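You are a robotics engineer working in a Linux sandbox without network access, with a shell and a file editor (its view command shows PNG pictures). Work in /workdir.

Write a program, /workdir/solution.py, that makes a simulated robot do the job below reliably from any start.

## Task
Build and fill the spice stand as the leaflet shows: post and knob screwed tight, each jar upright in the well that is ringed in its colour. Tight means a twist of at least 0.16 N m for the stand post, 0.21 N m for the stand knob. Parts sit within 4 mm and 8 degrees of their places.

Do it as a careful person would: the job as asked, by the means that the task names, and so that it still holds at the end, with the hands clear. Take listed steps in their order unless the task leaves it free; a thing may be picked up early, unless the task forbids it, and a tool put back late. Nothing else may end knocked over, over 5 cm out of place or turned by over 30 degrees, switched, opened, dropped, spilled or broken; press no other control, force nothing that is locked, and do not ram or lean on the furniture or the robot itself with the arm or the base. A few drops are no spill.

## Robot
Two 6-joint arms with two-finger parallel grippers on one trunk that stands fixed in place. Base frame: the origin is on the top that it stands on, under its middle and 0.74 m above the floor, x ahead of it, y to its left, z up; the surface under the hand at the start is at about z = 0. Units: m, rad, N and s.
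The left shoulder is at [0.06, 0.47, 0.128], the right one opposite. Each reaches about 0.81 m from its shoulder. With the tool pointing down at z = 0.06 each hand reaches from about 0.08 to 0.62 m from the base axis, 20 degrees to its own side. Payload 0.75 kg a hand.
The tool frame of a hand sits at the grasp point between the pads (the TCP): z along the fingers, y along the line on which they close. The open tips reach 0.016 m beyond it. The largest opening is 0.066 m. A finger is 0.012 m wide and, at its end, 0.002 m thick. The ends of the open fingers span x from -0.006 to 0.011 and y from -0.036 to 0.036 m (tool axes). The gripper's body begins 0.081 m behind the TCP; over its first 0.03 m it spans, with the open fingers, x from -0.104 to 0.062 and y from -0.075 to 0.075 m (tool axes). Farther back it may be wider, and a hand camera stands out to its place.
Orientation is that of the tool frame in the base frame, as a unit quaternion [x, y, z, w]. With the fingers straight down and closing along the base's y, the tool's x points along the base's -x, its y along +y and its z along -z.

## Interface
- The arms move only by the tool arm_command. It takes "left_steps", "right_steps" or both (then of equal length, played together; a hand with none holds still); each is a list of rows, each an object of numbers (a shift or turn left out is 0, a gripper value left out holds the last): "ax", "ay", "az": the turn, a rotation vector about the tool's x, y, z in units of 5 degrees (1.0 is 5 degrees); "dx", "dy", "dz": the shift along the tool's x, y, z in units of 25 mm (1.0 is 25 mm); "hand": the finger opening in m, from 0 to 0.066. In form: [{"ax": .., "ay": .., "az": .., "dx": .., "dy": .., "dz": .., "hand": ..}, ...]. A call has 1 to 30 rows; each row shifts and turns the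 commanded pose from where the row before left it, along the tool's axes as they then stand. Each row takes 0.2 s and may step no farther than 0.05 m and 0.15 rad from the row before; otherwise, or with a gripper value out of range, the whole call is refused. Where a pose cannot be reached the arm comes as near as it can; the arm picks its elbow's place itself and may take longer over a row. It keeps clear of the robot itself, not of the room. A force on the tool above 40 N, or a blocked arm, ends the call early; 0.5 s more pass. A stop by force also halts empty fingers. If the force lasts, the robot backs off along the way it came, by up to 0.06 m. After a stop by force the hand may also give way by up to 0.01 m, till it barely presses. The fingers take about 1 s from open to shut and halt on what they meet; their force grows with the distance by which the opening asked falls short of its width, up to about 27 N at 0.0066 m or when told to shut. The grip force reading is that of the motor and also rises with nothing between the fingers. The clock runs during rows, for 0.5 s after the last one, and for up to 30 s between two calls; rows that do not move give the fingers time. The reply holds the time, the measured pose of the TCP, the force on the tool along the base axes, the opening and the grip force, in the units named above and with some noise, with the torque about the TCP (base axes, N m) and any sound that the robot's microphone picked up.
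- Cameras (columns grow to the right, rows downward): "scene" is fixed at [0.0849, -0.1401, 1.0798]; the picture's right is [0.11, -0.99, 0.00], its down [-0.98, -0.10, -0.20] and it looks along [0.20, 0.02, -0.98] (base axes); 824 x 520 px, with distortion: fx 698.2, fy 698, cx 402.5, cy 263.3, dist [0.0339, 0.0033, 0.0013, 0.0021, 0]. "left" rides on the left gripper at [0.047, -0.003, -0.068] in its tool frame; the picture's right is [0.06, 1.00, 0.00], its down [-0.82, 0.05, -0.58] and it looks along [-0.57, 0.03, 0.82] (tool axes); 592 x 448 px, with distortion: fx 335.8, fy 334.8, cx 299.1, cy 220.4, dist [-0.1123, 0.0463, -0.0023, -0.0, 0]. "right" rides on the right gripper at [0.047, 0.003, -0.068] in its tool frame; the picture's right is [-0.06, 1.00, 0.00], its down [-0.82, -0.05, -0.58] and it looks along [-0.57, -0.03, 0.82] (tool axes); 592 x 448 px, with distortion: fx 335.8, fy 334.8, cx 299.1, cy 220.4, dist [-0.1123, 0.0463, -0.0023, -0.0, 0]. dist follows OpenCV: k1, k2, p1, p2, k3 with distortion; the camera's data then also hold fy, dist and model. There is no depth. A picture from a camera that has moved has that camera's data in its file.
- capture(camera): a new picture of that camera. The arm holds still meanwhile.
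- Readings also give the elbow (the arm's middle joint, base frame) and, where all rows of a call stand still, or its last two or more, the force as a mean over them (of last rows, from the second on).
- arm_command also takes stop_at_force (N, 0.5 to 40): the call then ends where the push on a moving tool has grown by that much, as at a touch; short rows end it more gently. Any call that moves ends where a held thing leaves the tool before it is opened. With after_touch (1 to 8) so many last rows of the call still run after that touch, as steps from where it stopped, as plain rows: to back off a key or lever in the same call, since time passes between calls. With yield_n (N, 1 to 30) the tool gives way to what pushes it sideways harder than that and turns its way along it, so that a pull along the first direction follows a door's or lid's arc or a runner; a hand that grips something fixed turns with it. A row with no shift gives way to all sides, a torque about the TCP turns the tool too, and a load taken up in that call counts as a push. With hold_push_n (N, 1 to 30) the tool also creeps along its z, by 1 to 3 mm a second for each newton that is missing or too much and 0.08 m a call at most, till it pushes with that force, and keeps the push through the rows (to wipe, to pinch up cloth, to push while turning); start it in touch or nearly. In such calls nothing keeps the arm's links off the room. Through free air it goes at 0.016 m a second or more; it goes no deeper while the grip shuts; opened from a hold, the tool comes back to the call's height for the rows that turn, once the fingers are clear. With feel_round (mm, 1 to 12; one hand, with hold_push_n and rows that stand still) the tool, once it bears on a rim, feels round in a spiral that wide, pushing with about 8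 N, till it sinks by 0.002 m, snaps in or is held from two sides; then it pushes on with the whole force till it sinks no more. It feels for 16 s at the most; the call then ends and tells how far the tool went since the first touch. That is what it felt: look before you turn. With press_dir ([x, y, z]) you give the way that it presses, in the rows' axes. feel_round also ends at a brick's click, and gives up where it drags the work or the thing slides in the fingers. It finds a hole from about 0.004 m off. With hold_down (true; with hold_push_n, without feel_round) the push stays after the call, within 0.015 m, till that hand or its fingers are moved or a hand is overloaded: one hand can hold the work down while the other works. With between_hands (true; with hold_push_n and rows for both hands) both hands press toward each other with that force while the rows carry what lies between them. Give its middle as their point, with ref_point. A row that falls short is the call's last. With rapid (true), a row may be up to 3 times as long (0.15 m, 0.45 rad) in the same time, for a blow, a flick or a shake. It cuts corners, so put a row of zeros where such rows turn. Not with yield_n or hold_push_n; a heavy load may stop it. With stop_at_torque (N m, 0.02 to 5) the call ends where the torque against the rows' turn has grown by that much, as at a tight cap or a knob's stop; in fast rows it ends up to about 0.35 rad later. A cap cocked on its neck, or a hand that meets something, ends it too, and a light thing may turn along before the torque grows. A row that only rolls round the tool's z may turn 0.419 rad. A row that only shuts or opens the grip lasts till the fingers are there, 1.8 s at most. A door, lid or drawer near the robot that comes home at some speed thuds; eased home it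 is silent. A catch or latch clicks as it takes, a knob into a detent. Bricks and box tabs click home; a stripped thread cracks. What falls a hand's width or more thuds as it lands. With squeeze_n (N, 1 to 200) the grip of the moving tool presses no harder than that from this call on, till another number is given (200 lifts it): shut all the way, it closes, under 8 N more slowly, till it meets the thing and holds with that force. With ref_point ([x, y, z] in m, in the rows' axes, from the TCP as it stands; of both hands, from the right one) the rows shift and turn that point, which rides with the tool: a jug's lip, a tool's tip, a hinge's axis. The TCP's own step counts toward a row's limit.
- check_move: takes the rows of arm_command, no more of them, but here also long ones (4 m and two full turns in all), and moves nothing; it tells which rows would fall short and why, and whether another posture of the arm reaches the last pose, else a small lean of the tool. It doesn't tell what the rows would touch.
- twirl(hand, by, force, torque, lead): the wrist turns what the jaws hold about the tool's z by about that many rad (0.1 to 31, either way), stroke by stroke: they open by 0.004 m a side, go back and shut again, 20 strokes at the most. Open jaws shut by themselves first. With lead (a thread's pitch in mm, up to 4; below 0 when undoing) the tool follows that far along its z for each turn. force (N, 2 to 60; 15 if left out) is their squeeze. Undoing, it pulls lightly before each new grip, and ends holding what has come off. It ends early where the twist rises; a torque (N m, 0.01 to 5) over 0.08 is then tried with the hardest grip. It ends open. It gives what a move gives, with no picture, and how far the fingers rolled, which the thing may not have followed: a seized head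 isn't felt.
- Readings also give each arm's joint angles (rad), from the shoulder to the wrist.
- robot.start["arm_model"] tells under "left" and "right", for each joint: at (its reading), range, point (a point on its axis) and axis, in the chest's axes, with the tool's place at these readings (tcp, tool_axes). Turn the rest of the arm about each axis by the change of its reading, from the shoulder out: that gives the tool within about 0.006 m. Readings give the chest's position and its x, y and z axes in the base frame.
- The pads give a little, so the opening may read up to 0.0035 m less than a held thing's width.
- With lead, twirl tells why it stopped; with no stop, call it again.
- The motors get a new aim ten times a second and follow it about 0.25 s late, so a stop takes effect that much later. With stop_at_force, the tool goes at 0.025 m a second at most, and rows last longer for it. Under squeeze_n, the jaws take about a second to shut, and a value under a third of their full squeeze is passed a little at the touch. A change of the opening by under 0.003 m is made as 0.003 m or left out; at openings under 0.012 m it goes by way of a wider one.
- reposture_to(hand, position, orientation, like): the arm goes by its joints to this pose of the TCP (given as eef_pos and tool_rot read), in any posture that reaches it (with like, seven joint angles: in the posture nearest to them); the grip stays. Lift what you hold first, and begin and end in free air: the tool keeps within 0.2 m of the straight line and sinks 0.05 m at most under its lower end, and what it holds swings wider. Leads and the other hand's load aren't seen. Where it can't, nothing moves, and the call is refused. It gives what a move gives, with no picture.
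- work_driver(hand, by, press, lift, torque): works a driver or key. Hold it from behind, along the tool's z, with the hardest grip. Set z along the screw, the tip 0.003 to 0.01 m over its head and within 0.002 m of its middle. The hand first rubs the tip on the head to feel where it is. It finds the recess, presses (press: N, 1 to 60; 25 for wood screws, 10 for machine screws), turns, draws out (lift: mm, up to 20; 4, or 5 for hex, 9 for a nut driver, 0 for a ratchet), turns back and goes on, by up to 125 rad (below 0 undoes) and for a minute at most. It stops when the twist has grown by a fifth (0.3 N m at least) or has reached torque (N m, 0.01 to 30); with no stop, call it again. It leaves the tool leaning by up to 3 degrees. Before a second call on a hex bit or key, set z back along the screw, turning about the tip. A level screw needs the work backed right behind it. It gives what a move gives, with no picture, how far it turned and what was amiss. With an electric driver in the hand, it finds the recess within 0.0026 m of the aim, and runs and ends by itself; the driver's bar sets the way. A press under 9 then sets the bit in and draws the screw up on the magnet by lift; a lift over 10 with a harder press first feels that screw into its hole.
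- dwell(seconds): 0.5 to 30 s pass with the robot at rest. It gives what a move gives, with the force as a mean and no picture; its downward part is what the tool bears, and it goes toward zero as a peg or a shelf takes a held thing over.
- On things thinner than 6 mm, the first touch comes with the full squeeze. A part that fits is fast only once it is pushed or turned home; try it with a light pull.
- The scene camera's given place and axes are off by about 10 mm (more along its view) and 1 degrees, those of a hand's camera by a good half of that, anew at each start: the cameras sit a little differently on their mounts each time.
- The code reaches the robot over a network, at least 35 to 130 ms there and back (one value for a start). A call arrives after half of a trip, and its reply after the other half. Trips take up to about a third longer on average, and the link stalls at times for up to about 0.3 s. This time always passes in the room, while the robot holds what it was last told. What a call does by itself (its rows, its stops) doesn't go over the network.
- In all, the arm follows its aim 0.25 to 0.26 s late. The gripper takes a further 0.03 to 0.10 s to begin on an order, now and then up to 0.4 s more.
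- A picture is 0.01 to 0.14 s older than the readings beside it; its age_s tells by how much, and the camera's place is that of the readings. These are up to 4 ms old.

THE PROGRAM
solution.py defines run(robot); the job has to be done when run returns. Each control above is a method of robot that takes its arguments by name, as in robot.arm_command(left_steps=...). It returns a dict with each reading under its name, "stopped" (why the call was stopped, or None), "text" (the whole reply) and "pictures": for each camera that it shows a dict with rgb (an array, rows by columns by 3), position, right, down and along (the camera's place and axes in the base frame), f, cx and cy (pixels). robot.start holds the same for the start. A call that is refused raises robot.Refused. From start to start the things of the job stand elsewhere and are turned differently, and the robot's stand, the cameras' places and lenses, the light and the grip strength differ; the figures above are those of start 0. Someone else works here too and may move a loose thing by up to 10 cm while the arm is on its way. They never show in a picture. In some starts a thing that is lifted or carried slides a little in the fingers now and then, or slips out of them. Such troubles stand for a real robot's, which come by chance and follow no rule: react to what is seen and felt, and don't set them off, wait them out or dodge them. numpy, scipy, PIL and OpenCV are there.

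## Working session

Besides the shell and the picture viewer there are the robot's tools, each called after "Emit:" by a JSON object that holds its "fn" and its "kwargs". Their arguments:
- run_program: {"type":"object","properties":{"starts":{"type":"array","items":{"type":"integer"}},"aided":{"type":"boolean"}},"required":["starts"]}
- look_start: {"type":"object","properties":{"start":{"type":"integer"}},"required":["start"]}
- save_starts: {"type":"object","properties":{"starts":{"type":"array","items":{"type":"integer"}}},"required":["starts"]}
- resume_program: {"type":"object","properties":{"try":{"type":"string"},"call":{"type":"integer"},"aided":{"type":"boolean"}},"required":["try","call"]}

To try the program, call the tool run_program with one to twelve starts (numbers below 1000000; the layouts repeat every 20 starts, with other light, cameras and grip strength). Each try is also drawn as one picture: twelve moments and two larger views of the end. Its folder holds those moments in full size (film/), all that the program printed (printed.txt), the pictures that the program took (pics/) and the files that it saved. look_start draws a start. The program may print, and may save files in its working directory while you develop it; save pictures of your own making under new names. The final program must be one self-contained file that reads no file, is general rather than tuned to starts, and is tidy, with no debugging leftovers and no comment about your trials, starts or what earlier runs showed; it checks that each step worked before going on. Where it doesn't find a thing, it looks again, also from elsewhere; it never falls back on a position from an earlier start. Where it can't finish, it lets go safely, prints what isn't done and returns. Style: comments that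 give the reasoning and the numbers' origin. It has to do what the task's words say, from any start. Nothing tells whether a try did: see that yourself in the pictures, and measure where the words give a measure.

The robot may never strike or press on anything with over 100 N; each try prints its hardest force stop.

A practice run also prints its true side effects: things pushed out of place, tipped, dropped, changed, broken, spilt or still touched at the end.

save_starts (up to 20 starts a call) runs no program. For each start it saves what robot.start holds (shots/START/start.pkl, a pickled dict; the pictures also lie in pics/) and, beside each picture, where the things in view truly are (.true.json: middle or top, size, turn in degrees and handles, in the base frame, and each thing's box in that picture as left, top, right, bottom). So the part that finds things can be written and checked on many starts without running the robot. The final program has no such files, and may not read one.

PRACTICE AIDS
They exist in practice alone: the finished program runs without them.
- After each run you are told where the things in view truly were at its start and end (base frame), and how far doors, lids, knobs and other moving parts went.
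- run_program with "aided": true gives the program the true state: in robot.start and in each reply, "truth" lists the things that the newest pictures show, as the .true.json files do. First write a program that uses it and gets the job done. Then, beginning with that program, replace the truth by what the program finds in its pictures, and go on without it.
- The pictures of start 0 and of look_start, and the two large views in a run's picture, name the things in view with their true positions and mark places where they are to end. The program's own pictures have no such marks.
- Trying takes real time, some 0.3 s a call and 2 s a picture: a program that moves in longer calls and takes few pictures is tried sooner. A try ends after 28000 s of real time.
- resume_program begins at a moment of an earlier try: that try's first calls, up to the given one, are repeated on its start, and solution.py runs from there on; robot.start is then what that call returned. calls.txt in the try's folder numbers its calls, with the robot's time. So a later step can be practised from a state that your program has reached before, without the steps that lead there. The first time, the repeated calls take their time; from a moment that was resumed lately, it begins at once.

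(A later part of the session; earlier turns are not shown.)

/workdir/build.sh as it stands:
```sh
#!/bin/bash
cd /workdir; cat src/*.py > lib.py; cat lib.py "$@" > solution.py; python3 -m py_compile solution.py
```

```bash
cd /workdir && ./build.sh && cmp solution.py sol_029.py && echo same; wc -l src/*.py; ls | head -100
```

```text
same
   119 src/a_base.py
   216 src/b_parts.py
   304 src/c_vision.py
    86 src/d_linkage.py
    88 src/e_room.py
   261 src/f_arm.py
   363 src/g_lookout.py
   158 src/h_plan.py
   502 src/i_job.py
  2097 total
__pycache__
build.sh
dbg.py
dump.py
e1.py
e2.py
e3.py
e4.py
e5.py
e6.py
e7.py
e8.py
e9.py
ed.py
exp.py
geo.py
kin.py
lg.sh
lib.py
lib_old.py
m1.py
mkwhich.py
mont.py
pics
pp.py
prim.py
rows.pkl
runs
shots
sm.sh
sol_029.py
solution.py
spy.py
src
src_b
src_c
src_old
start0
t1.py
t10.py
t11.py
t12.py
t13.py
t14.py
t15.py
t16.py
t17.py
t17b.py
t18.py
t19.py
t2.py
t20.py
t21.py
t22.py
t23.py
t24.py
t25.py
t26.py
t27.py
t28.py
t29.py
t3.py
t30.py
t31.py
t32.py
t33.py
t34.py
t35.py
t36.py
t37.py
t38.py
t39.py
t4.py
t40.py
t41.py
t42.py
t43.pkl
t43.py
t44.py
t45.py
t46.py
t47.py
t48.py
t5.py
t6.py
t7.py
t8.py
t9.py
tmp
v.png
v0.py
v_a.png
which.py
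x1.py
x10.py
x11.py
x2.py
x3.py
x4.py
x5.py
```

```bash
cd /workdir && cat src/i_job.py
```

```text
# ---------------------------------------------------------------------------------------------
# The job

class Job:
    SHOULDERS = {"left": (0.06, 0.47, 0.128), "right": (0.06, -0.47, 0.128)}
    # The wrist reads 0.05 N m on a free thread, with 0.025 of noise. A part is tight once five
    # readings have passed its TWIST, which leaves it near 0.28 N m. A tighter knob would screw the
    # post on further, and the tier round with it.
    TWIST, RUNNING = {POST: 0.24, KNOB: 0.275}, 0.11
    # How far over its seat a screwed part comes to rest on its thread.
    THREAD = {POST: 0.0055, KNOB: 0.008}
    # The hand's aim sinks by this much for a stroke. The arm's give turns that into a push of
    # 2 N per mm, which keeps the stand on the table; a harder one lets the knob drag the tier.
    PRESS = {POST: 0.0045, KNOB: 0.002}

    def __init__(self, robot):
        self.robot, self.room = robot, Room(self.SHOULDERS.values())
        self.places = self.room.places
        self.arms = [Arm(robot, side, Linkage(at), self.room)
                     for side, at in self.SHOULDERS.items()]
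        self.lookout = Lookout(self.room, self.arms)
        self.placing = {part: placing_grips(part) for part in SEATS}
        self.carrying = {part: carrying_grips(part) for part in SEATS}
        self.came_from = None  # Where the part in hand was taken.
        self.relayed, self.troubled = set(), False

    def seat(self, part):
        plate, place, _ = SEATS[part]
        return self.places[plate] @ place

    def posture(self, arm, part, T, *how):
        tool, _ = best_posture(arm, part, T, *how)
        if tool is None:
            raise Trouble(f"the {arm.side} hand has no room for the {part.name}")
        return tool

    # Taking and leaving

    def see(self, arm, part, others=()):
        """Measure a part and others from where the hand is; all must be where they were."""
        self.lookout.unsure.add(part)
        self.lookout.review(arm.look(), {part, *others})
        if self.lookout.unsure:
            raise Trouble("not where expected: " + names(self.lookout.unsure))

    def centre(self, arm, part, grip):
        """With the open fingers round a part, put them right by what the camera shows."""
        within = 0.0012 if part in self.TWIST else 0.002
        for _ in range(4):
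            self.see(arm, part)
            T = min(holding_poses(arm, part, self.places[part], grip.in_hand),
                    key=lambda T: np.linalg.norm(T - arm.tool()))
            if apart(T, arm.tool()) < 1.2 * within and abs((T - arm.tool())[2, 3]) < 0.004:
                return
            if arm.sweep(arm.linkage.joints(T), arm.q()) > 0.05:
                raise Trouble(f"the {part.name} doesn't lie between the fingers as expected")
            arm.settle(T, within)

    def approach(self, arm, part, grip):
        """Look at a part from close by, then lower the open fingers round it."""
        def tool():
            return self.posture(arm, part, self.places[part], grip.in_hand, grip.wide, 0.02)

        grip.cost += 0.002  # If this goes wrong, the next try may do better with another grip.
        arm.grip_used = grip
        arm.grip(grip.wide)
        T = tool()
        back = T @ shift(z=-0.075)
        arm.travel(back if arm.clearance(arm.linkage.joints(back)) > 0.01 else arm.above(T, 0.06))
        self.see(arm, part, self.lookout.loose_parts(self.places[part], 0.2))
        T = tool()
        arm.travel(arm.above(T, 0.05))
        if arm.slide(T, stop_at_force=25):
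            raise Trouble(f"the hand met something on its way down to the {part.name}")
        self.centre(arm, part, grip)

    def pick(self, arm, part, grip):
        self.approach(arm, part, grip)
        arm.grip(0.0)
        self.came_from = self.places.pop(part)
        arm.held, arm.in_hand = part, inverse(arm.tool()) @ self.came_from
        self.check_hold(arm)
        arm.rise(0.05)
        self.check_hold(arm)

    def check_hold(self, arm):
        if not arm.holds(arm.grip_used):
            raise Trouble(f"the fingers stand {arm.gap * 1000:.0f} mm apart: "
                          f"they don't hold the {arm.held.name}")

    def let_go(self, arm, T):
        """Open the fingers and rise; the part is then expected at T."""
        part = arm.held
        arm.grip(arm.grip_used.narrow)
        arm.held = None
        self.room.put(part, T)
        self.lookout.unsure.add(part)
        arm.rise(0.04)

    # Putting in place

    def sight(self, arm, watcher):
        """The held part's offset from its seat, and the seat, from one picture by the watcher."""
        plate, place, _ = SEATS[arm.held]
        view = self.lookout.look(watcher)
        if watcher is not arm:
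            view.tool = arm.tool()
        self.check_hold(arm)
        self.lookout.measure_held(arm, view)
        fit, shown = self.lookout.near(view, plate, 0.008)
        if fit:
            self.room.put(plate, fit.pose)
        elif shown > 0.2:
            self.lookout.unsure.add(plate)
            raise Trouble(f"the {plate.name} is not where it was")
        seat = (fit.pose if fit else self.places[plate]) @ place
        return inverse(seat) @ view.tool @ arm.in_hand, seat

    def seating(self, arm, seat):
        """The tool's pose with the held part in its seat."""
        part = arm.held
        return self.posture(arm, part, seat, arm.in_hand, arm.grip_used.narrow, hover(part),
                            wiggle(part))

    def align(self, arm, watcher):
        """Bring the held part over its stud or well. Gives the last sighting."""
        part, height = arm.held, hover(arm.held)
        # The chamfers catch 2 mm on a stud and 3.5 mm in a well; each move errs by 0.8 mm.
        within = 0.0013 if part in JARS.values() else 0.0008
        for attempt in range(7):
            off, seat = self.sight(arm, watcher)
            if (np.hypot(*off[:2, 3]) < within + 0.00015 * attempt
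                    and abs(off[2, 3] - height) < 0.004 and lean(off) < 2 * DEG):
                return off, seat
            T = self.seating(arm, seat)
            if off[2, 3] < height - 0.004:
                arm.rise(height + 0.008 - off[2, 3])
            arm.slide(shift(z=height) @ T)
            arm.settle(shift(z=height) @ T, within, arm.in_hand[:3, 3])
        raise Trouble(f"the {part.name} can't be brought over its place")

    def ease(self, arm, off, seat, height):
        """Move the held part from this offset down to a height over its seat, and most of the
        way to its middle; a jar is twisted to and fro meanwhile."""
        by, T = seat[:3, :3] @ (height * UP - off[:3, 3] * (0.7, 0.7, 1)), arm.aimed()
        arm.slide(*(shift(*by * (1, 1, share)) @ twisted(T, arm.in_hand, 0, way * wiggle(arm.held))
                    for share, way in ((0.55, 0), (0.7, 1), (0.9, -1), (1, 0))), stop_at_force=25)

    def lower(self, arm, watcher, rest):
        """Carry the held part to its stud or well and lower it till it rests this far over its
        seat. Gives its pose there."""
        part, entry = arm.held, SEATS[arm.held][2]
        arm.travel(arm.above(self.seating(arm, self.seat(part)), hover(part) + 0.025))
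        for _ in range(4):
            off, seat = self.align(arm, watcher)
            # Till the part is past the bevels the steps are short, so that it is hardly pressed.
            goal = entry - (0.009 if wiggle(part) else 0.006)
            for _ in range(5):
                before = off[2, 3]
                self.ease(arm, off, seat, goal)
                off, seat = self.sight(arm, watcher)
                if off[2, 3] < rest + 0.003:
                    return seat @ off
                if off[2, 3] > min(entry - 0.0018, before - 0.001):
                    break
                goal = rest - 0.002 if off[2, 3] < entry - 0.005 else off[2, 3] - 0.004
            arm.rise(hover(part) + 0.01 - off[2, 3])
        raise Trouble(f"the {part.name} doesn't go down into its place")

    def misfit(self, part, off):
        """What is amiss with a part at this offset from its seat, or None. The task allows 4 mm
        and 8 degrees; the rest is left for the error of the measurement."""
        turn = np.linalg.norm(to_vector(off)[3:]) if isinstance(part, Plate) else lean(off)
        distance = np.linalg.norm(apply(off, part.middle) - part.middle)
        if distance > 0.003 or turn > 4.5 * DEG:
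            return f"the {part.name} is {distance * 1000:.0f} mm and {turn / DEG:.0f} degrees off"
        return None

    def check_seat(self, view, part):
        """Count a part to the stand if this picture shows it in its place."""
        plate, place, _ = SEATS[part]
        on, fit = self.lookout.near(view, plate, 0.008)[0], self.lookout.near(view, part, 0.006)[0]
        if not fit:
            raise Trouble(f"the {part.name} is not seen in its place")
        seat = (on.pose if on else self.places[plate]) @ place
        amiss = self.misfit(part, inverse(seat) @ fit.pose)
        if amiss:
            self.room.put(part, fit.pose)
            raise Trouble(amiss)
        self.accept(part)

    def accept(self, part):
        self.places[part] = self.seat(part)
        self.room.stand.add(part)
        self.lookout.unsure.discard(part)

    def stroke(self, arm, part):
        """Turn the gripped part as far as the wrist goes; tells whether it has become tight."""
        arm.slide(shift(z=-self.PRESS[part]) @ arm.aimed())
        easy = hard = 0
        for _ in range(60):
            left = arm.ROLL - arm.command[5]
            if left < 0.04:
                return False
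            # The twist grows over the last radian of the thread; that is felt out in small steps.
            if easy < 4:
                arm.roll(0.04)
                twist = -arm.reply[arm.side + "_ft_torque"][2] * arm.tool()[2, 2]
                easy = easy + 1 if twist < self.RUNNING else 0
                hard += twist > self.TWIST[part]
                if hard == 5 or twist > self.TWIST[part] + 0.1:
                    return True
            else:
                arm.roll(left, 0.19, stop_at_torque=0.08)
                easy = 0
        raise Trouble(f"the {part.name} turns stiffly but doesn't get tight")

    def tighten(self, arm, part, grip):
        """Screw down the part that stands on its stud between the fingers. The post takes four
        turns and the knob six."""
        for _ in range(10):
            arm.grip(0.0)
            tight = arm.holds(grip) and self.stroke(arm, part)
            arm.grip(grip.wide)
            if tight:
                arm.rise(0.03)
                return self.check_seat(arm.look(), part)
            arm.roll(-arm.ROLL - arm.command[5])
            self.lookout.review(arm.look(), [SEATS[part][0]])
            self.centre(arm, part, grip)
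        raise Trouble(f"the {part.name} doesn't get tight")

    def post_watcher(self, arm):
        """The held tier fills its own hand's picture, so the other hand watches from the side."""
        watcher = next(other for other in self.arms if other is not arm)
        target = self.places[FOOT][:3, 3] + 0.09 * UP
        for view in self.lookout.views_of(target, 0.36, 46, self.room.stand, [watcher]):
            fit, _ = self.lookout.near(view, FOOT)
            if fit:
                self.room.put(FOOT, fit.pose)
                return watcher
        self.lookout.unsure.add(FOOT)
        raise Trouble(f"the {watcher.side} hand can't watch the post")

    # Setting down elsewhere

    def over_spot(self, arm, spot):
        """The tool's pose with the held part 8 mm over a spot. The room is judged there: the part
        may sit a little deeper in the fingers than planned, and their tips may touch the table."""
        return self.posture(arm, arm.held, shift(z=0.008) @ spot, arm.in_hand,
                            arm.grip_used.narrow, 0.03)

    def put_aside(self, arm, spot):
        part = arm.held
        arm.travel(arm.above(self.over_spot(arm, spot), 0.032))
        with contextlib.suppress(Trouble):  # The last measurement will do for setting it down.
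            self.lookout.measure_held(arm, arm.look())
        self.check_hold(arm)
        T = self.over_spot(arm, spot)
        arm.slide(shift(z=0.004) @ T)
        arm.settle(shift(z=0.004) @ T, 0.004)
        arm.slide(shift(z=-0.01) @ T, stop_at_force=25)
        self.let_go(arm, spot)
        self.see(arm, part)
        under_top = apply(spot, part.skin)[:, 2].max() + Fingers.TIP - arm.tool()[2, 3]
        if under_top > 0.005:
            arm.rise(under_top + 0.01)

    def spare_spots(self, part, radius, views):
        """Places with a flat, bare surface this far round them: those that a picture shows in
        one tint, away from all that is recorded but this part."""
        spots = grid((0.16, 0.45), (-0.4, 0.4), 0.01) + 0.002 * UP
        rings = np.vstack([r * circle(16) for r in np.array([0.3, 0.7, 1]) * (radius + 0.014)])
        bare = np.zeros(len(spots), bool)
        for view in views:
            tints = tint(view.colours(view.pixels(spots[:, None] + rings)))
            bare |= abs(tints - tints.mean(axis=1, keepdims=True)).max(axis=(1, 2)) < 0.035
        room = self.room.clearance(spots[:, None] + 0.015 * UP, -1, [part]) - radius
        spots = spots[bare & (room > 0.025)]
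        # Those that both arms reach best come first.
        spots = spots[np.argsort(np.max([np.linalg.norm(spots - arm.linkage.shoulder, axis=1)
                                         for arm in self.arms], axis=0))]
        while len(spots):
            yield spots[0]
            spots = spots[np.linalg.norm(spots - spots[0], axis=1) > 0.03]

    def stops(self, part, views):
        """Spare poses for a part: those where it stands, and those where it lies."""
        standing = [resting(part, spot) for spot in self.spare_spots(part, part.radius, views)]
        if isinstance(part, Plate):
            return standing, []
        spots = self.spare_spots(part, max(part.radius, part.height / 2 - 0.005), views)
        return standing, [resting(part, spot, heading * DEG) for spot in spots
                          for heading in range(0, 360, 45)]

    def onward(self, part, T):
        """The best next move for a part at this pose: to its place if it stands, else upright."""
        self.room.hands.clear()  # The other hand will be out of the way.
        grips, goal = self.placing[part], self.seat(part)
        if lean(T) > 45 * DEG:
            grips, goal = self.carrying[part], resting(part, T[:3, 3] * (1, 1, 0) + 0.002 * UP)
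        return best_move(part, takes(self.arms, part, T, grips), goal)

    def relay(self, part, stops, better_than, onward=True):
        """Set a part down at one of these poses, if that move and the one onward are rated
        better than this. Tells whether it did."""
        self.room.hands.clear()
        ways = takes(self.arms, part, self.places[part], self.carrying[part])
        ways, found = [way for way in ways if way.rating > better_than], []
        for stop in stops:
            move = best_move(part, ways, stop)
            if move.rating > better_than:
                rating = min(move.rating, self.onward(part, stop).rating if onward else 1)
                found += [(rating, move, stop)] if rating > better_than else []
            if len(found) == 6:
                break
        if found:
            _, move, stop = max(found, key=lambda f: f[0])
            self.lookout.make_way(move.arm)
            self.pick(move.arm, part, move.grip)
            self.put_aside(move.arm, stop)
        return bool(found)

    def roll_out(self, part):
        """Roll a lying part away from what it lies against; tells whether there was a way."""
        def room(T):
            return self.room.clearance(apply(T, part.skin), -1, [part])

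        self.room.hands.clear()
        T = self.places[part]
        for _, arm, grip in takes(self.arms, part, T, raking_grips(part)):
            tool, _ = best_posture(arm, part, T, grip.in_hand, grip.wide, 0.05)
            push = shift(*-0.018 * np.sign(grip.in_hand[1, 3]) * unit(tool[:3, 1] * (1, 1, 0)))
            if (room(push @ T) > room(T) + 0.003
                    and best_posture(arm, part, push @ T, grip.in_hand, grip.wide, 0.05)[1] > -1):
                self.lookout.make_way(arm)
                self.approach(arm, part, grip)
                arm.slide(push @ arm.aimed(), stop_at_force=25)
                self.room.put(part, push @ self.places[part])
                self.lookout.unsure.add(part)
                arm.rise(0.05)
                return True
        return False

    def make_room(self, part, views):
        """Move away a loose part that may hinder this one; tells whether there was one."""
        def distance(T):
            return min(apart(T, self.places[part]), apart(T, self.seat(part)))

        others = set(self.places) - self.room.stand - {part}
        for other in sorted(others, key=lambda other: distance(self.places[other])):
            if distance(self.places[other]) < 0.11:
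                stops = itertools.chain(*self.stops(other, views))
                if self.relay(other, [T for T in stops if distance(T) > 0.11], 0.0, onward=False):
                    return True
        return False

    def detour(self, part):
        """Bring a part that can't go straight to its place a step nearer to it. Moves with a few
        mm to spare come first: a closer look may shift the record by that much."""
        views, fallen = self.lookout.table_views(), lean(self.places[part]) > 45 * DEG
        standing, lying = self.stops(part, views)
        lying = lying if fallen else []
        if not (self.relay(part, standing, 0.003) or self.relay(part, lying, 0.005)
                or self.relay(part, lying, 0.001) or fallen and self.roll_out(part)
                or self.relay(part, standing + lying, NO_MOVE.rating)
                or self.make_room(part, views)):
            self.lookout.unsure.add(part)
            raise Trouble(f"there is no way to bring the {part.name} to its place")

    # The order of work

    def install(self, part):
        """Take a part a step on toward its place, from wherever it is."""
        self.lookout.make_sure()
        off = inverse(self.seat(part)) @ self.places[part]
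        if part not in self.TWIST and not self.misfit(part, off):
            return self.accept(part)
        standing = lean(off) < 45 * DEG
        rating, arm, grip = self.onward(part, self.places[part]) if standing else NO_MOVE
        if not arm:
            return self.detour(part)
        # With less than 9 mm to spare, a way in two moves may be the safer one for a jar.
        if rating < 0.009 and part in JARS.values() and part not in self.relayed:
            self.relayed.add(part)
            if self.relay(part, self.stops(part, self.lookout.table_views())[0], rating + 0.003):
                return None
        self.lookout.make_way(arm)
        if (part in self.TWIST and np.hypot(*off[:2, 3]) < 0.004 and lean(off) < 5 * DEG
                and abs(off[2, 3]) < self.THREAD[part] + 0.003):
            self.approach(arm, part, grip)
            return self.tighten(arm, part, grip)
        watcher = self.post_watcher(arm) if part is TIER else arm
        self.pick(arm, part, grip)
        if part in self.TWIST:
            self.room.put(part, self.lower(arm, watcher, self.THREAD[part]))
            arm.held = None
            return self.tighten(arm, part, grip)
        self.lower(arm, watcher, 0.0)
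        self.let_go(arm, self.seat(part))
        return self.check_seat(self.lookout.look(watcher), part)

    def recover(self):
        """After a trouble: get the hands clear and empty, and doubt what may have been hit."""
        for arm in self.arms:
            arm.read(self.robot.dwell(seconds=0.5))
            if arm.held and not arm.holds(arm.grip_used):
                part, arm.held = arm.held, None
                T = arm.tool() @ arm.in_hand
                self.lookout.lose(part, apply(T, part.middle))
                self.lookout.unsure.update(self.lookout.loose_parts(T, 0.15), [self.room.top()])
            if arm.shut and not arm.held:
                arm.grip(arm.grip_used.narrow)
            if arm.clearance(arm.q()) < arm.MARGIN:
                arm.rise(0.05)
        for arm in self.arms:
            if arm.held:
                self.free_hand(arm)

    def free_hand(self, arm):
        """Set the held part back where it stood, or else on a spare place."""
        def stops():
            if not lean(self.came_from):
                yield self.came_from
            yield from itertools.chain(*self.stops(part, self.lookout.table_views()))

        part = arm.held
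        for stop in stops():
            self.lookout.make_way(arm)
            try:
                self.over_spot(arm, stop)
            except Trouble:
                continue
            return self.put_aside(arm, stop)
        raise Trouble(f"there is no place to set the {part.name} down")

    def look_over(self, jars):
        """Each jar of a filled plate must show in its well once more, or it is done again."""
        middle = np.mean([apply(self.places[jar], jar.middle) for jar in jars], axis=0)
        for view in self.lookout.views_of(middle, ignore=self.room.stand):
            jars = {jar for jar in jars if not self.lookout.near(view, jar)[0]}
            if not jars:
                return
        self.room.stand -= jars
        self.lookout.unsure |= jars
        raise Trouble("no longer seen in place: " + names(jars))

    def set_down_anyhow(self, arm):
        """Lower the held part where it is till it rests on something, and let go."""
        drop = self.room.height_over(apply(arm.tool() @ arm.in_hand, arm.held.skin)).min()
        arm.slide(shift(z=-drop) @ arm.tool(), stop_at_force=15)
        self.let_go(arm, arm.tool() @ arm.in_hand)

    def attempt(self, step, *arguments):
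        """Try a step, after clearing up the last trouble; tells whether it went well."""
        try:
            if self.troubled:
                self.recover()
                self.troubled = False
            step(*arguments)
        except Exception as trouble:  # Whatever it is, the hands must not stay as they are.
            print("Trouble:", trouble)
            self.troubled = True
        return not self.troubled

    def complete(self, step):
        """Do one step of the leaflet; tells whether it is done. Wells far from the jars' side are
        filled first, and a jar that gives trouble waits till the others have made room."""
        tries, failures = collections.Counter(), collections.Counter()
        while not self.room.stand.issuperset(step):
            part = min(set(step) - self.room.stand,
                       key=lambda part: (failures[part] // 3, self.seat(part)[1, 3]))
            if tries[part] == 16 or 3 in self.lookout.vain_searches.values():
                return False
            tries[part] += 1
            failures[part] += not self.attempt(self.install, part)
            if len(step) > 1 and self.room.stand.issuperset(step):
                self.attempt(self.look_over, step)
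        return True

    def clear_hands(self):
        """End with both hands empty and away from the work."""
        for _ in range(4):
            if self.attempt(self.lookout.make_way):
                return
            for arm in self.arms:
                if arm.held:
                    self.troubled = False
                    self.attempt(self.set_down_anyhow, arm)

    def work(self):
        if any(self.attempt(self.lookout.prepare) for _ in range(4)):
            for step in STEPS:
                if not self.complete(step):
                    break
        self.clear_hands()
        undone = set(SEATS) - self.room.stand
        print("Not in place: " + names(undone) if undone else "The stand is built and filled.")


def run(robot):
    Job(robot).work()
```

```bash
cd /workdir && cat src/a_base.py src/b_parts.py src/c_vision.py | head -c 29500
```

```text
"""Build and fill the spice stand.

The leaflet's order: post onto the foot, six jars into the foot, tier onto the post, knob onto
the post, five jars into the tier.

The arms' readings are millimetres and degrees off, so the program first calibrates each hand:
its camera against its fingers, and its joints against the coloured rings of the foot. Every part
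is then found by fitting its outline to a hand camera's picture: before it is gripped, while it
is held, and after it is let go.

Lengths are in m and angles in rad. A pose is a 4 x 4 matrix. The parts' sizes and colours were
measured in the hand cameras' pictures, the gripper's in the robot's description and in pictures.
"""
import collections
import contextlib
import copy
import functools
import itertools

import cv2
import numpy as np
from scipy.optimize import least_squares
from scipy.spatial.transform import Rotation

UP = np.array([0.0, 0.0, 1.0])
DEG = np.pi / 180


class Trouble(Exception):
    """A step did not work; the message says what was seen or felt."""


# ---------------------------------------------------------------------------------------------
# Poses

def pose(rot=None, at=(0, 0, 0)):
    T = np.eye(4)
    T[:3, 3] = at
    if rot is not None:
        T[:3, :3] = rot
    return T


def shift(x=0.0, y=0.0, z=0.0):
    return pose(at=(x, y, z))


def rot_y(a):
    return np.array([[np.cos(a), 0, np.sin(a)], [0, 1, 0], [-np.sin(a), 0, np.cos(a)]])


def rot_z(a):
    return np.array([[np.cos(a), -np.sin(a), 0], [np.sin(a), np.cos(a), 0], [0, 0, 1]])


def inverse(T):
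    return pose(T[:3, :3].T, -T[:3, :3].T @ T[:3, 3])


def apply(T, points):
    return np.asarray(points) @ T[:3, :3].T + T[:3, 3]


def from_vector(x):
    """The pose of a shift x[:3] and a rotation vector x[3:]."""
    return pose(cv2.Rodrigues(np.array(x[3:], float))[0], x[:3])


def to_vector(T):
    return np.r_[T[:3, 3], Rotation.from_matrix(T[:3, :3]).as_rotvec()]


def blend(A, B, share):
    """The pose that lies this share of the way from A to B."""
    turn = to_vector(inverse(A) @ B)[3:] * share
    return pose(A[:3, :3] @ cv2.Rodrigues(turn)[0], A[:3, 3] + share * (B[:3, 3] - A[:3, 3]))


def unit(v):
    return v / (np.linalg.norm(v, axis=-1, keepdims=True) + 1e-12)


def bearing(v):
    return np.arctan2(v[1], v[0])


def lean(T):
    """The angle between a pose's z axis and the vertical."""
    return np.arccos(np.clip(T[2, 2], -1, 1))


def apart(A, B):
    """The distance between two poses, seen from above."""
    return np.linalg.norm(A[:2, 3] - B[:2, 3])


def turn_onto(a, b):
    """The smallest rotation that takes the direction a to the direction b."""
    axis = np.cross(a, b) + (1e-9, 0, 0)  # Gives half a turn an axis, too.
    return cv2.Rodrigues(unit(axis) * np.arctan2(np.linalg.norm(axis), a @ b))[0]


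def circle(n):
    a = np.linspace(0, 2 * np.pi, n, endpoint=False)
    return np.c_[np.cos(a), np.sin(a), np.zeros(n)]


def sphere(n):
    """Directions spread evenly all round, on a spiral of golden angles."""
    z, a = np.linspace(-1, 1, n), 137.5 * DEG * np.arange(n)
    return np.c_[np.sqrt(1 - z * z) * np.cos(a), np.sqrt(1 - z * z) * np.sin(a), z]


def facing(heading, tilt=0.0):
    """Tool axes with the fingers down and the camera looking toward `heading`; a positive
    `tilt` swings the fingertips that way too. The pads stay upright."""
    return rot_z(heading) @ rot_y(-tilt) @ np.diag([-1.0, 1.0, -1.0])


# ---------------------------------------------------------------------------------------------
# What the parts look like

# Mean RGB of each surface in the hand cameras' pictures, scaled so that the foot's white ring
# has the value of "ring".
PAINTS = {
    "green": (53, 93, 50), "white": (165, 160, 150), "red": (142, 43, 37),
    "blue": (45, 67, 116), "yellow": (165, 138, 38), "brown": (90, 65, 46),
    "pink": (155, 95, 108), "orange": (168, 86, 37), "purple": (78, 52, 101),
    "black": (46, 45, 43), "teal": (37, 105, 103), "wood": (134, 102, 62),
    "ring": (188, 181, 169), "steel": (112, 111, 108), "finger": (32, 30, 27),
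    "gloss": (57, 48, 39),  # The knob: black, and up to twice as brown where it mirrors wood.
}


def tint(rgb):
    """Colour without brightness. The 6 grey levels added keep dark, grainy pixels neutral."""
    rgb = np.asarray(rgb, np.float32) + 6
    return rgb / rgb.sum(-1, keepdims=True)


def likeness(rgb, paint):
    """0 to 1: how well pixels match a paint. Colour casts move the tint by about 0.03; a sheen
    takes up to half of its strength but leaves the hue; sides are half as bright as tops."""
    paint = np.asarray(paint, np.float32)
    hue, off = tint(paint) - 1 / 3, tint(rgb) - tint(paint)
    strength = np.linalg.norm(hue, axis=-1)
    stronger = (off * unit(hue)).sum(-1)
    aside = (off * off).sum(-1) - stronger ** 2
    mirrors = (paint == PAINTS["gloss"]).all(axis=-1)
    stronger = stronger - mirrors * np.clip(stronger, -strength, strength)
    allowed = 0.035 + strength * np.where(stronger > 0, 0.1, 0.25)
    light = np.log((rgb.sum(-1) + 30) / (paint.sum(-1) + 30))
    light = light - np.clip(light, -0.6, 0.25)
    return np.nan_to_num(np.exp(-0.5 * (aside / 0.035 ** 2 + (stronger / allowed) ** 2
                                        + (light / 0.35) ** 2)))


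def skin_of(solids):
    """Points about 10 mm apart on the rims and sides of cylinders (radius, bottom, top)."""
    return np.vstack([r * circle(max(int(r / 0.0016), 4)) + z * UP for r, low, high in solids
                      for z in np.linspace(low, high, 2 + int((high - low) / 0.015))])


# Each model below tells, for an eye at a given place in its frame, the edges that show: points
# on them, their directions, the direction into the painted side, and that side's paint. A part's
# `solids` are the cylinders that enclose it.

class Plate:
    """A round plate with ringed wells. Its frame is in the middle of its top face, turned as in
    the leaflet's view from above."""
    RING_OUT = 0.0284  # The rings are 5 mm wide.
    behind = PAINTS["wood"]

    def __init__(self, name, colours, first, pitch, radius, height, depth, stud=0.0):
        self.name, self.colours = name, colours
        self.radius, self.height, self.depth, self.stud = radius, height, depth, stud
        self.solids = [(radius, -height, 0.0), (0.004, 0.0, stud)]
        self.middle = np.zeros(3)
        self.skin = skin_of(self.solids)
        self.wells = dict(zip(colours, pitch * circle(len(colours)) @ rot_z(first).T))

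    def edges(self, eye):
        out = np.tile(circle(48), (len(self.colours), 1))
        middles = np.repeat(list(self.wells.values()), 48, axis=0)
        paints = np.repeat([PAINTS[c] for c in self.colours], 48, axis=0)
        return middles + self.RING_OUT * out, np.cross(UP, out), -out, paints


class Turned:
    """A part that is round about its z axis, with its frame in the middle of its underside.
    `outline` runs from the bottom up as (radius, height, paint of the face that follows), in mm;
    glass and faces of no fixed look have no paint."""
    behind = None

    def __init__(self, name, outline):
        self.name = name
        self.corners = np.array([(r, z) for r, z, _ in outline]) / 1000
        self.paints = [paint for _, _, paint in outline]
        self.radius, self.height = self.corners.max(axis=0)
        self.middle = 0.6 * self.height * UP  # Of what is painted, and so of what a fit rests on.
        # Turned end for end about this point, the part looks most like itself.
        self.pivot = max(z for _, z, paint in outline if paint) / 2000 * UP
        self.solids = []
        for (r0, z0), (r1, z1) in zip(self.corners, self.corners[1:]):
            if z1 > z0 and self.solids and abs(self.solids[-1][0] - max(r0, r1)) < 0.001:
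                self.solids[-1][2] = z1
            elif z1 > z0:
                self.solids.append([max(r0, r1), z0, z1])
        self.skin = skin_of(self.solids)

    def radius_at(self, z):
        r, h = self.corners.T
        return np.interp(z, h + 1e-7 * np.arange(len(h)), r, left=0, right=0)

    def hides(self, points, eye):
        """Whether the part stands between these points and the eye."""
        steps = np.arange(0.001, 0.12, 0.002)[:, None]
        way = points[:, None] + steps * unit(eye - points)[:, None]
        inside = np.hypot(way[..., 0], way[..., 1]) < self.radius_at(way[..., 2]) - 0.0003
        return inside.any(axis=1)

    def faces(self, eye, n):
        """For each face: points round its two ends, and which of them look toward the eye."""
        out = circle(n) @ rot_z(bearing(eye)).T
        for (r0, z0), (r1, z1), paint in zip(self.corners, self.corners[1:], self.paints):
            low, high = r0 * out + z0 * UP, r1 * out + z1 * UP
            front = (((z1 - z0) * out + (r0 - r1) * UP) * (eye - low)).sum(axis=1) > 0
            yield low, high, front, paint

    def edges(self, eye, n=48):
        found = []
        faces = list(self.faces(eye, n))
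        for face, next_face in zip(faces, faces[1:]):
            rim = face[1]
            for (low, high, front, paint), other, sign in ((face, next_face, -1),
                                                           (next_face, face, 1)):
                # A rim shows where the next face is turned away or has another paint, and all
                # round a level or glossy face, which takes the light differently.
                shows = front & (~other[2] | (other[3] != paint or low[0, 2] == high[0, 2]
                                              or paint == "gloss" and sign > 0))
                if paint and shows.any():
                    found.append((rim[shows], unit(np.cross(UP, rim))[shows],
                                  sign * unit(high - low)[shows], paint))
        far = np.hypot(eye[0], eye[1])
        for (r0, z0), (r1, z1), paint in zip(self.corners, self.corners[1:], self.paints):
            if paint and r0 == r1 and far > 1.05 * r0:
                z = np.arange(z0 + 0.0015, z1 - 0.001, 0.12 / n)[:, None]
                for sign in (1, -1):
                    out = rot_z(bearing(eye) + sign * np.arccos(r0 / far))[:, 0]
                    found.append((r0 * out + z * UP, 0 * z + UP, 0 * z - out, paint))
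        points, along, inward = (np.vstack([f[i] for f in found]) for i in range(3))
        paints = np.vstack([np.tile(PAINTS[f[3]], (len(f[0]), 1)) for f in found])
        seen = ~self.hides(points, eye)
        return points[seen], along[seen], inward[seen], paints[seen]

    def patches(self, eye):
        """Points in the middle of the painted faces that show, and their paints."""
        found = [(low[front] + share * (high - low)[front], paint)
                 for low, high, front, paint in self.faces(eye, 10) for share in (0.25, 0.75)
                 if paint and np.linalg.norm(high[0] - low[0]) > 0.009]
        points = np.vstack([f[0] for f in found])
        paints = np.vstack([np.tile(PAINTS[f[1]], (len(f[0]), 1)) for f in found])
        seen = ~self.hides(points, eye)
        return points[seen], paints[seen]


class Fingers:
    """The two fingers at a given opening, in the tool frame. Each is a wedge that widens and
    thickens from its tip back; its inner face slopes away from the middle."""
    TIP = 0.0146
    middle, behind = np.zeros(3), None

    def __init__(self, gap):
        self.gap = gap

    def section(self, back, side):
        """One finger's corners this far back from its tip: inner far, inner near, outer near,
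        outer far (near is the camera's side)."""
        far, near = -0.0011 - 0.361 * back, 0.0088 + 0.202 * back
        inner = self.gap / 2 - 0.0001 + 0.102 * back
        outer = self.gap / 2 + min(0.0018 + 0.441 * back, 0.030)
        return np.array([(x, side * y, self.TIP - back) for x, y in
                         ((far, inner), (near, inner), (near, outer), (far, outer))])

    def wedge(self, side):
        return np.vstack([self.section(back, side) for back in np.arange(0, 0.07, 0.006)])

    def edges(self, eye):
        found = []
        for side in (1, -1):
            tip, back = self.section(0, side), self.section(0.045, side)
            for a, b, inward, n in ((tip[0], back[0], (0, side, 0), 20),
                                    (tip[0], tip[1], (0, side, 0), 10),
                                    (tip[2], back[2], (-1, 0, 0), 20)):
                share = np.linspace(0.1, 0.9, n)[:, None]
                found.append((a + share * (b - a), 0 * share + unit(b - a), 0 * share + inward))
        points, along, inward = (np.vstack([f[i] for f in found]) for i in range(3))
        return points, along, inward, np.tile(PAINTS["finger"], (len(points), 1))


FOOT = Plate("foot", ("green", "white", "red", "blue", "yellow", "brown"), first=0.0,
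             pitch=0.066, radius=0.098, height=0.028, depth=0.018, stud=0.016)
TIER = Plate("tier", ("pink", "orange", "purple", "black", "teal"), first=18 * DEG,
             pitch=0.057, radius=0.088, height=0.020, depth=0.014)
POST = Turned("post", [(0, 0, None), (12.5, 0, "wood"), (12.5, 101, None), (21, 101, "steel"),
                       (21, 105, "steel"), (4, 105, None), (4, 139, None), (0, 139, None)])
KNOB = Turned("knob", [(0, 0, "gloss"), (11, 0, "gloss"), (11, 17, "gloss"), (16, 21, "gloss"),
                       (16, 34, "gloss"), (13, 37, "gloss"), (0, 37, None)])


def spice_jar(colour):
    # From the bottom up: glass, label, glass, lid. The salt looks the same as its label.
    glass = colour if colour == "white" else None
    return Turned(colour + " jar", [
        (0, 0, None), (17.5, 0, glass), (20, 2.5, glass), (20, 19.6, colour), (20, 53.2, glass),
        (19.8, 60.3, colour), (19.8, 75.5, colour), (18.8, 76.5, colour), (0, 76.5, None)])


JARS = {colour: spice_jar(colour) for colour in FOOT.colours + TIER.colours}

# For each part: the plate that it goes on, its place in that plate's frame, and how far above
# that place it first meets the stud or the well's rim. The tier is set on a little early, as
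# the knob's last twist takes it up to 5 degrees along.
SEATS = {POST: (FOOT, np.eye(4), FOOT.stud),
         TIER: (FOOT, pose(rot_z(2.5 * DEG), (0.105 + TIER.height) * UP), 0.034),
         KNOB: (TIER, np.eye(4), 0.014)}
SEATS.update({JARS[colour]: (plate, shift(*(well - plate.depth * UP)), plate.depth)
              for plate in (FOOT, TIER) for colour, well in plate.wells.items()})
STEPS = [[POST], [JARS[c] for c in FOOT.colours], [TIER], [KNOB], [JARS[c] for c in TIER.colours]]


def names(parts):
    return ", ".join(sorted(part.name for part in parts))


# ---------------------------------------------------------------------------------------------
# Finding and measuring parts in pictures

class View:
    """One picture. `pose` is the camera's, with x to the right, y down and z along the view."""

    def __init__(self, picture, gain=1.0):
        self.lens = {k: picture[k] for k in ("f", "fy", "cx", "cy", "dist")}
        self.rgb = cv2.GaussianBlur((picture["rgb"] * gain).astype(np.float32), (0, 0), 0.6)
        u, _, v = np.linalg.svd(np.array([picture[k] for k in ("right", "down", "along")]).T)
        self.pose = pose(u @ v, picture["position"])

    def project(self, points):
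        """Pixels of points given in the camera's frame; those far out of view land outside."""
        depth = np.maximum(points[..., 2], 1e-3)
        x, y = np.clip(points[..., 0] / depth, -2, 2), np.clip(points[..., 1] / depth, -2, 2)
        k1, k2, p1, p2, k3 = self.lens["dist"]
        r = x * x + y * y
        gain = np.polyval([k3, k2, k1, 1], np.minimum(r, 2))
        u = x * gain + 2 * p1 * x * y + p2 * (r + 2 * x * x)
        v = y * gain + p1 * (r + 2 * y * y) + 2 * p2 * x * y
        return np.stack([self.lens["cx"] + self.lens["f"] * u,
                         self.lens["cy"] + self.lens["fy"] * v], axis=-1)

    def pixels(self, points):
        return self.project(apply(inverse(self.pose), points))

    def colours(self, pixels, image=None):
        """The picture at these pixels (rows by columns by 2); NaN where nothing can be seen."""
        return cv2.remap(self.rgb if image is None else image, pixels.astype(np.float32), None,
                         cv2.INTER_LINEAR, borderValue=(np.nan,) * 4)

    def shows(self, points):
        """The share of these points that lie in the picture and are not blotted out."""
        return np.isfinite(self.colours(self.pixels(points)[None])[..., 0]).mean()

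    def without(self, things):
        """A copy with convex things, each given by points on it, blotted out: their edges then
        mislead no fit, and what they hide is not missed."""
        mask = np.zeros(self.rgb.shape[:2], np.uint8)
        for points in things:
            points = apply(inverse(self.pose), points)
            points = points[points[:, 2] > 0.005]
            if len(points):
                corners = self.project(points).round().astype(np.int32)
                cv2.fillConvexPoly(mask, cv2.convexHull(corners), 1)
        view = copy.copy(self)
        view.rgb = self.rgb.copy()
        view.rgb[cv2.dilate(mask, np.ones((5, 5), np.uint8)) > 0] = np.nan
        return view


def edge_pixels(view, to_camera, points, along, inward):
    """Where edge points fall in the picture, and the normals there, away from the paint."""
    at = view.project(to_camera(points))
    along = unit(view.project(to_camera(points + 1e-4 * along)) - at)
    normal = np.stack([-along[..., 1], along[..., 0]], axis=-1)
    inward = view.project(to_camera(points + 1e-3 * inward)) - at
    return at, normal * -np.sign((normal * inward).sum(-1, keepdims=True))


def nearest_edges(view, at, normal, reach, paints, behind):
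    """Look up to `reach` pixels along each normal for a step with the right paint on its inner
    side. Gives each step's offset, its merit (0 to 1), and whether that place was in sight."""
    s = np.arange(-reach - 2.5, reach + 2.6, 0.5)
    line = at[:, None] + s[:, None] * normal[:, None]
    across = (normal[:, ::-1] * (1, -1))[:, None]
    rgb = sum(view.colours(line + k * across) for k in (-1, 0, 1)) / 3
    step = np.nan_to_num(np.linalg.norm(rgb[:, 4:] - rgb[:, :-4], axis=2))[:, 2:-2]
    before, here, after = step[:, :-2], step[:, 1:-1], step[:, 2:]
    inner, outer, s = rgb[:, 1:-9], rgb[:, 9:-1], s[5:-5]
    # A step of a tenth of the brightness is a full edge: grain stays below a third of that.
    contrast = np.minimum(here / (0.05 * np.linalg.norm(inner + outer, axis=2) + 4), 1)
    merit = ((here > before) & (here >= after)) * contrast ** 2 * likeness(inner, paints[:, None])
    if behind is not None:
        merit *= np.sqrt(likeness(outer, behind))
    merit = np.nan_to_num(merit)
    best = np.arange(len(at)), (merit * np.exp(-0.5 * (s / reach) ** 2)).argmax(axis=1)
    vertex = (before - after)[best] / ((before - 2 * here + after)[best] - 1e-6)
    in_sight = np.isfinite(rgb[:, len(s) // 2 + 2:len(s) // 2 + 9, 0]).all(axis=1)
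    return s[best[1]] + 0.25 * vertex, merit[best], in_sight


class Fit:
    """A model's pose in a picture: how many of its edge points in sight were met and missed,
    and the covariance of the pose in the model's own frame."""

    def __init__(self, T, hits=0, misses=1000, covariance=None):
        self.pose, self.hits, self.covariance = T, hits, covariance
        self.share, self.score = hits / (hits + misses), hits - misses


def fit_edges(view, model, guess, spread, reaches):
    """Draw the model's edges onto the picture's, looking this many pixels far in each round.
    `spread` tells how far each of the six pose values may be from the guess, in the model's
    frame."""
    start, spread, x = inverse(view.pose) @ guess, np.array(spread, float), np.zeros(6)
    # An edge is met within a pixel or, from close by, within the models' accuracy of 0.35 mm.
    close = max(1.0, 0.00035 * view.lens["f"] / np.linalg.norm(apply(start, model.middle)))
    for reach in np.maximum(reaches, 1.5 * close):
        T = start @ from_vector(x)
        points, along, inward, paints = model.edges(inverse(T)[:3, 3])
        at, normal = edge_pixels(view, lambda p: apply(T, p), points, along, inward)
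        offset, merit, in_sight = nearest_edges(view, at, normal, np.round(2 * reach) / 2,
                                                paints, model.behind)
        met = merit > 0.15
        if met.sum() < 12:
            return Fit(guess)
        points, normal, seen = points[met], normal[met], (at + offset[:, None] * normal)[met]

        def misses(x):
            return ((view.project(apply(start @ from_vector(x), points)) - seen) * normal).sum(1)

        miss = misses(x)
        slope = np.array([misses(x + 1e-5 * e) - miss for e in np.eye(6)]).T / 1e-5
        change = np.zeros(6)
        for width in (reach, reach / 2, reach / 3, reach / 4):
            # Neighbouring points share their errors, so each counts as good to 1 px only.
            weight = np.sqrt(merit[met]) / (1 + ((miss + slope @ change) / width) ** 2)
            knowledge = (slope.T * weight) @ slope + np.diag(spread ** -2)
            change = -np.linalg.solve(knowledge, (slope.T * weight) @ miss + x / spread ** 2)
        x = x + change
    hits = int((abs(misses(x)) < close).sum())
    return Fit(guess @ from_vector(x), hits, max(in_sight.sum() - hits, 1),
               np.linalg.inv(knowledge))


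def find_fingers(view, gap, guess):
    """Fit the tool frame to the dark fingers. The camera may sit 15 mm off its given place."""
    fingers = Fingers(gap)
    shifts = np.array(list(itertools.product(np.arange(-0.018, 0.019, 0.002), repeat=3)))
    T = inverse(view.pose) @ guess
    edges = fingers.edges(None)[:3]
    at, normal = edge_pixels(view, lambda p: apply(T, p + shifts[:, None]), *edges)
    light = np.log(view.rgb.sum(axis=2) + 30)
    # A grid step is about 7 px in the picture.
    steps = view.colours(at + 5 * normal, light) - view.colours(at - 5 * normal, light)
    ratings = np.clip(np.nan_to_num(steps), -0.5, 0.5).mean(axis=1)
    spread = [0.01] * 3 + [0.008] * 3
    return max((fit_edges(view, fingers, guess @ shift(*s), spread, (9, 6, 3, 1.5))
                for s in shifts[np.argsort(-ratings)[:4]]), key=lambda f: f.hits)


def ring_candidates(top, colour, cell):
    """The likeliest middles (cell indices, merit) of a ring in a picture taken as from above."""
    off = np.nan_to_num(tint(top) - tint(PAINTS["wood"]))
    paint = tint(PAINTS[colour]) - tint(PAINTS["wood"])
    length = np.linalg.norm(paint)
    # A thin ring blurs into the wood round it: rate each pixel as a mixture of the two.
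    along = off @ (paint / length)
    aside = (off ** 2).sum(-1) - along ** 2
    share = np.clip(along / length, 0, 1) * np.exp(-0.5 * aside / (0.025 + 0.15 * length) ** 2)
    share = np.pad(share, 20)
    widened = cv2.dilate(share, np.ones((3, 3)))

    def moved(image, by):
        i, j = 20 + np.round(by[:2] / cell).astype(int)
        return image[i:i + top.shape[0], j:j + top.shape[1]]

    # In each direction the paint must be on the ring and neither inside nor outside it.
    merit = sum(np.clip(moved(widened, 0.0258 * d) - 0.1 - np.maximum(
        moved(share, 0.017 * d), moved(share, 0.034 * d)), 0, 0.3) for d in circle(16)) / 4.8
    merit = cv2.GaussianBlur(merit, (0, 0), 1)
    peaks = np.argwhere((merit == cv2.dilate(merit, np.ones((15, 15)))) & (merit > 0.2))
    return sorted(((p, merit[tuple(p)]) for p in peaks), key=lambda c: -c[1])[:4]


def find_plate(view, plate, height, region):
    """Search a region (x from, x to, y from, y to) for a level plate with its top at about this
    height. The vivid rings give the guess; all the rings give the fit."""
    cell = 0.002
    x, y = np.meshgrid(np.arange(*region[:2], cell), np.arange(*region[2:], cell), indexing="ij")
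    top = view.colours(view.pixels(np.stack([x, y, 0 * x + height], axis=-1)))
    rings = [(complex(*plate.wells[c][:2]), complex(x[tuple(p)], y[tuple(p)]), merit)
             for c in plate.colours if c not in ("white", "black", "brown")
             for p, merit in ring_candidates(top, c, cell)]
    guesses = {}
    for (well_a, seen_a, _), (well_b, seen_b, _) in itertools.combinations(rings, 2):
        turn = (seen_b - seen_a) / (well_b - well_a) if well_a != well_b else 0
        if 0.8 < abs(turn) < 1.25:
            middle = seen_a - turn * well_a
            agree = tuple(r for r in rings if abs(middle + turn * r[0] - r[1]) < 0.012)
            guesses[agree] = pose(rot_z(np.angle(turn)), (middle.real, middle.imag, height))
    fits = [Fit(None)]
    for agree in sorted(guesses, key=lambda g: -sum(r[2] ** 2 for r in g))[:3]:
        wells = np.array([(r[0].real, r[0].imag, 0) for r in agree])
        seen = view.pixels([(r[1].real, r[1].imag, height) for r in agree])

        def misses(v):
            drawn = view.pixels(apply(guesses[agree] @ from_vector(v), wells))
            return np.r_[(drawn - seen).ravel(), v[2] / 0.02, v[3:5] / 0.04]

        guess = guesses[agree] @ from_vector(least_squares(misses, np.zeros(6)).x)
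        fits.append(fit_edges(view, plate, guess, [0.03] * 3 + [0.1] * 3, (8, 5, 3, 2, 1.5)))
    return max(fits, key=lambda f: f.hits)


def colour_gain(sightings):
    """The gains for red, green and blue that undo a camera's brightness and cast, from pairs of
    a view and the foot's pose."""
    ring = FOOT.wells["white"] + 0.0258 * circle(24)
    seen = [view.colours(view.pixels(apply(T, ring))[None]) for view, T in sightings]
    return PAINTS["ring"] / np.nanmedian(seen, axis=(0, 1, 2))


def edge_maps(view, scale):
    """The picture at a smaller scale, and its edges (0 to 1) in eight directions, spread by a
    pixel so that a guess which is half a grid step off still meets them."""
    small = cv2.resize(view.rgb, None, fx=scale, fy=scale, interpolation=cv2.INTER_AREA)
    light = np.log(small + 20)
    du, dv = (np.nan_to_num(cv2.Sobel(light, -1, *d)) / 4 for d in ((1, 0), (0, 1)))
    maps = []
    for c, s, _ in circle(16)[:8]:
        across = np.linalg.norm(c * du + s * dv, axis=2)
        along = np.linalg.norm(s * du - c * dv, axis=2)
        maps.append(cv2.dilate(np.clip((across - 2 * along - 0.03) / 0.12, 0, 1), np.ones((3, 3))))
    return small, np.array(maps)


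def rate_guesses(view, part, feet, axes, step):
    """Rate (0 to 1) many guesses of a turned part's place and axis by their edges and paint."""
    to_camera = inverse(view.pose)
    feet, axes = apply(to_camera, feet), axes @ to_camera[:3, :3].T
    middles = feet + axes * part.height / 2
    distance = np.linalg.norm(middles, axis=1)
    scale = min(1.0, 2.2 * np.median(distance) / (step * view.lens["f"]))
    small, maps = edge_maps(view, scale)
    ratings = np.zeros(len(feet))
    in_view = (abs(view.project(middles) / view.rgb.shape[1::-1] - 0.5) < 0.6).all(axis=1)
    # The part looks the same from all round, so guesses seen at one elevation share one outline.
    rise = -(middles * axes).sum(axis=1) / distance
    toward = unit(-middles - (rise * distance)[:, None] * axes)
    frames = np.stack([toward, np.cross(axes, toward), axes], axis=1)
    band = np.round(np.arcsin(np.clip(rise, -1, 1)) / (8 * DEG))
    groups = [np.flatnonzero(in_view & (band == b)) for b in np.unique(band[in_view])]
    for k in (group[i:i + 3000] for group in groups for i in range(0, len(group), 3000)):
        b = band[k[0]]
        eye = np.median(distance[k]) * rot_y(-b * 8 * DEG)[:, 0] + UP * part.height / 2

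        def placed(points):
            return feet[k, None] + points @ frames[k]

        points, paints = part.patches(eye)
        if len(points) < 2:
            continue
        rgb = view.colours((view.project(placed(points)) + 0.5) * scale - 0.5, small)
        # A few unseen points are always counted, so that a sliver of a part can't rate well.
        paint = likeness(rgb, paints).sum(axis=1) / (np.isfinite(rgb[..., 0]).sum(axis=1) + 3)
        k, paint = k[paint > 0.2], paint[paint > 0.2]
        if len(k):
            at, normal = edge_pixels(view, placed, *part.edges(eye, 24)[:3])
            at = (at + 0.5) * scale - 0.5
            seen = np.isfinite(view.colours(at, small)[..., 0])
            u, v = np.clip(at.round(), 0, np.array(small.shape[1::-1]) - 1).astype(int).T
            way = np.round(np.arctan2(normal[..., 1], normal[..., 0]) / (np.pi / 8)).astype(int)
            edges = (maps[way.T % 8, v, u].T * seen).sum(axis=1) / (seen.sum(axis=1) + 8)
            ratings[k] = edges * np.sqrt(paint)
    return ratings


def paint_fits(view, part, T):
    """Whether the faces of a part at this pose show its paint, and no other jar's better. From
    under 0.15 m the hand shades a part too much for that comparison."""
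    eye = apply(inverse(T), view.pose[:3, 3])
    points, paints = part.patches(eye)
    if len(points) < 3:
        return False
    rgb = view.colours(view.pixels(apply(T, points))[None])[0]
    seen = np.isfinite(rgb[:, 0])
    if seen.sum() < 3:
        return False
    own = likeness(rgb[seen], paints[seen]).mean()
    rivals = JARS if np.linalg.norm(eye - part.middle) > 0.15 else ()
    return own > 0.2 and all(likeness(rgb[seen], PAINTS[c]).mean() < 1.3 * own for c in rivals)


def find_turned(view, part, feet, axes, step, spread, expected=None):
    """The best fit of a turned part from its expected pose and from guesses that lie about
    `step` apart, or None."""
    def guesses():
        if expected is n
```

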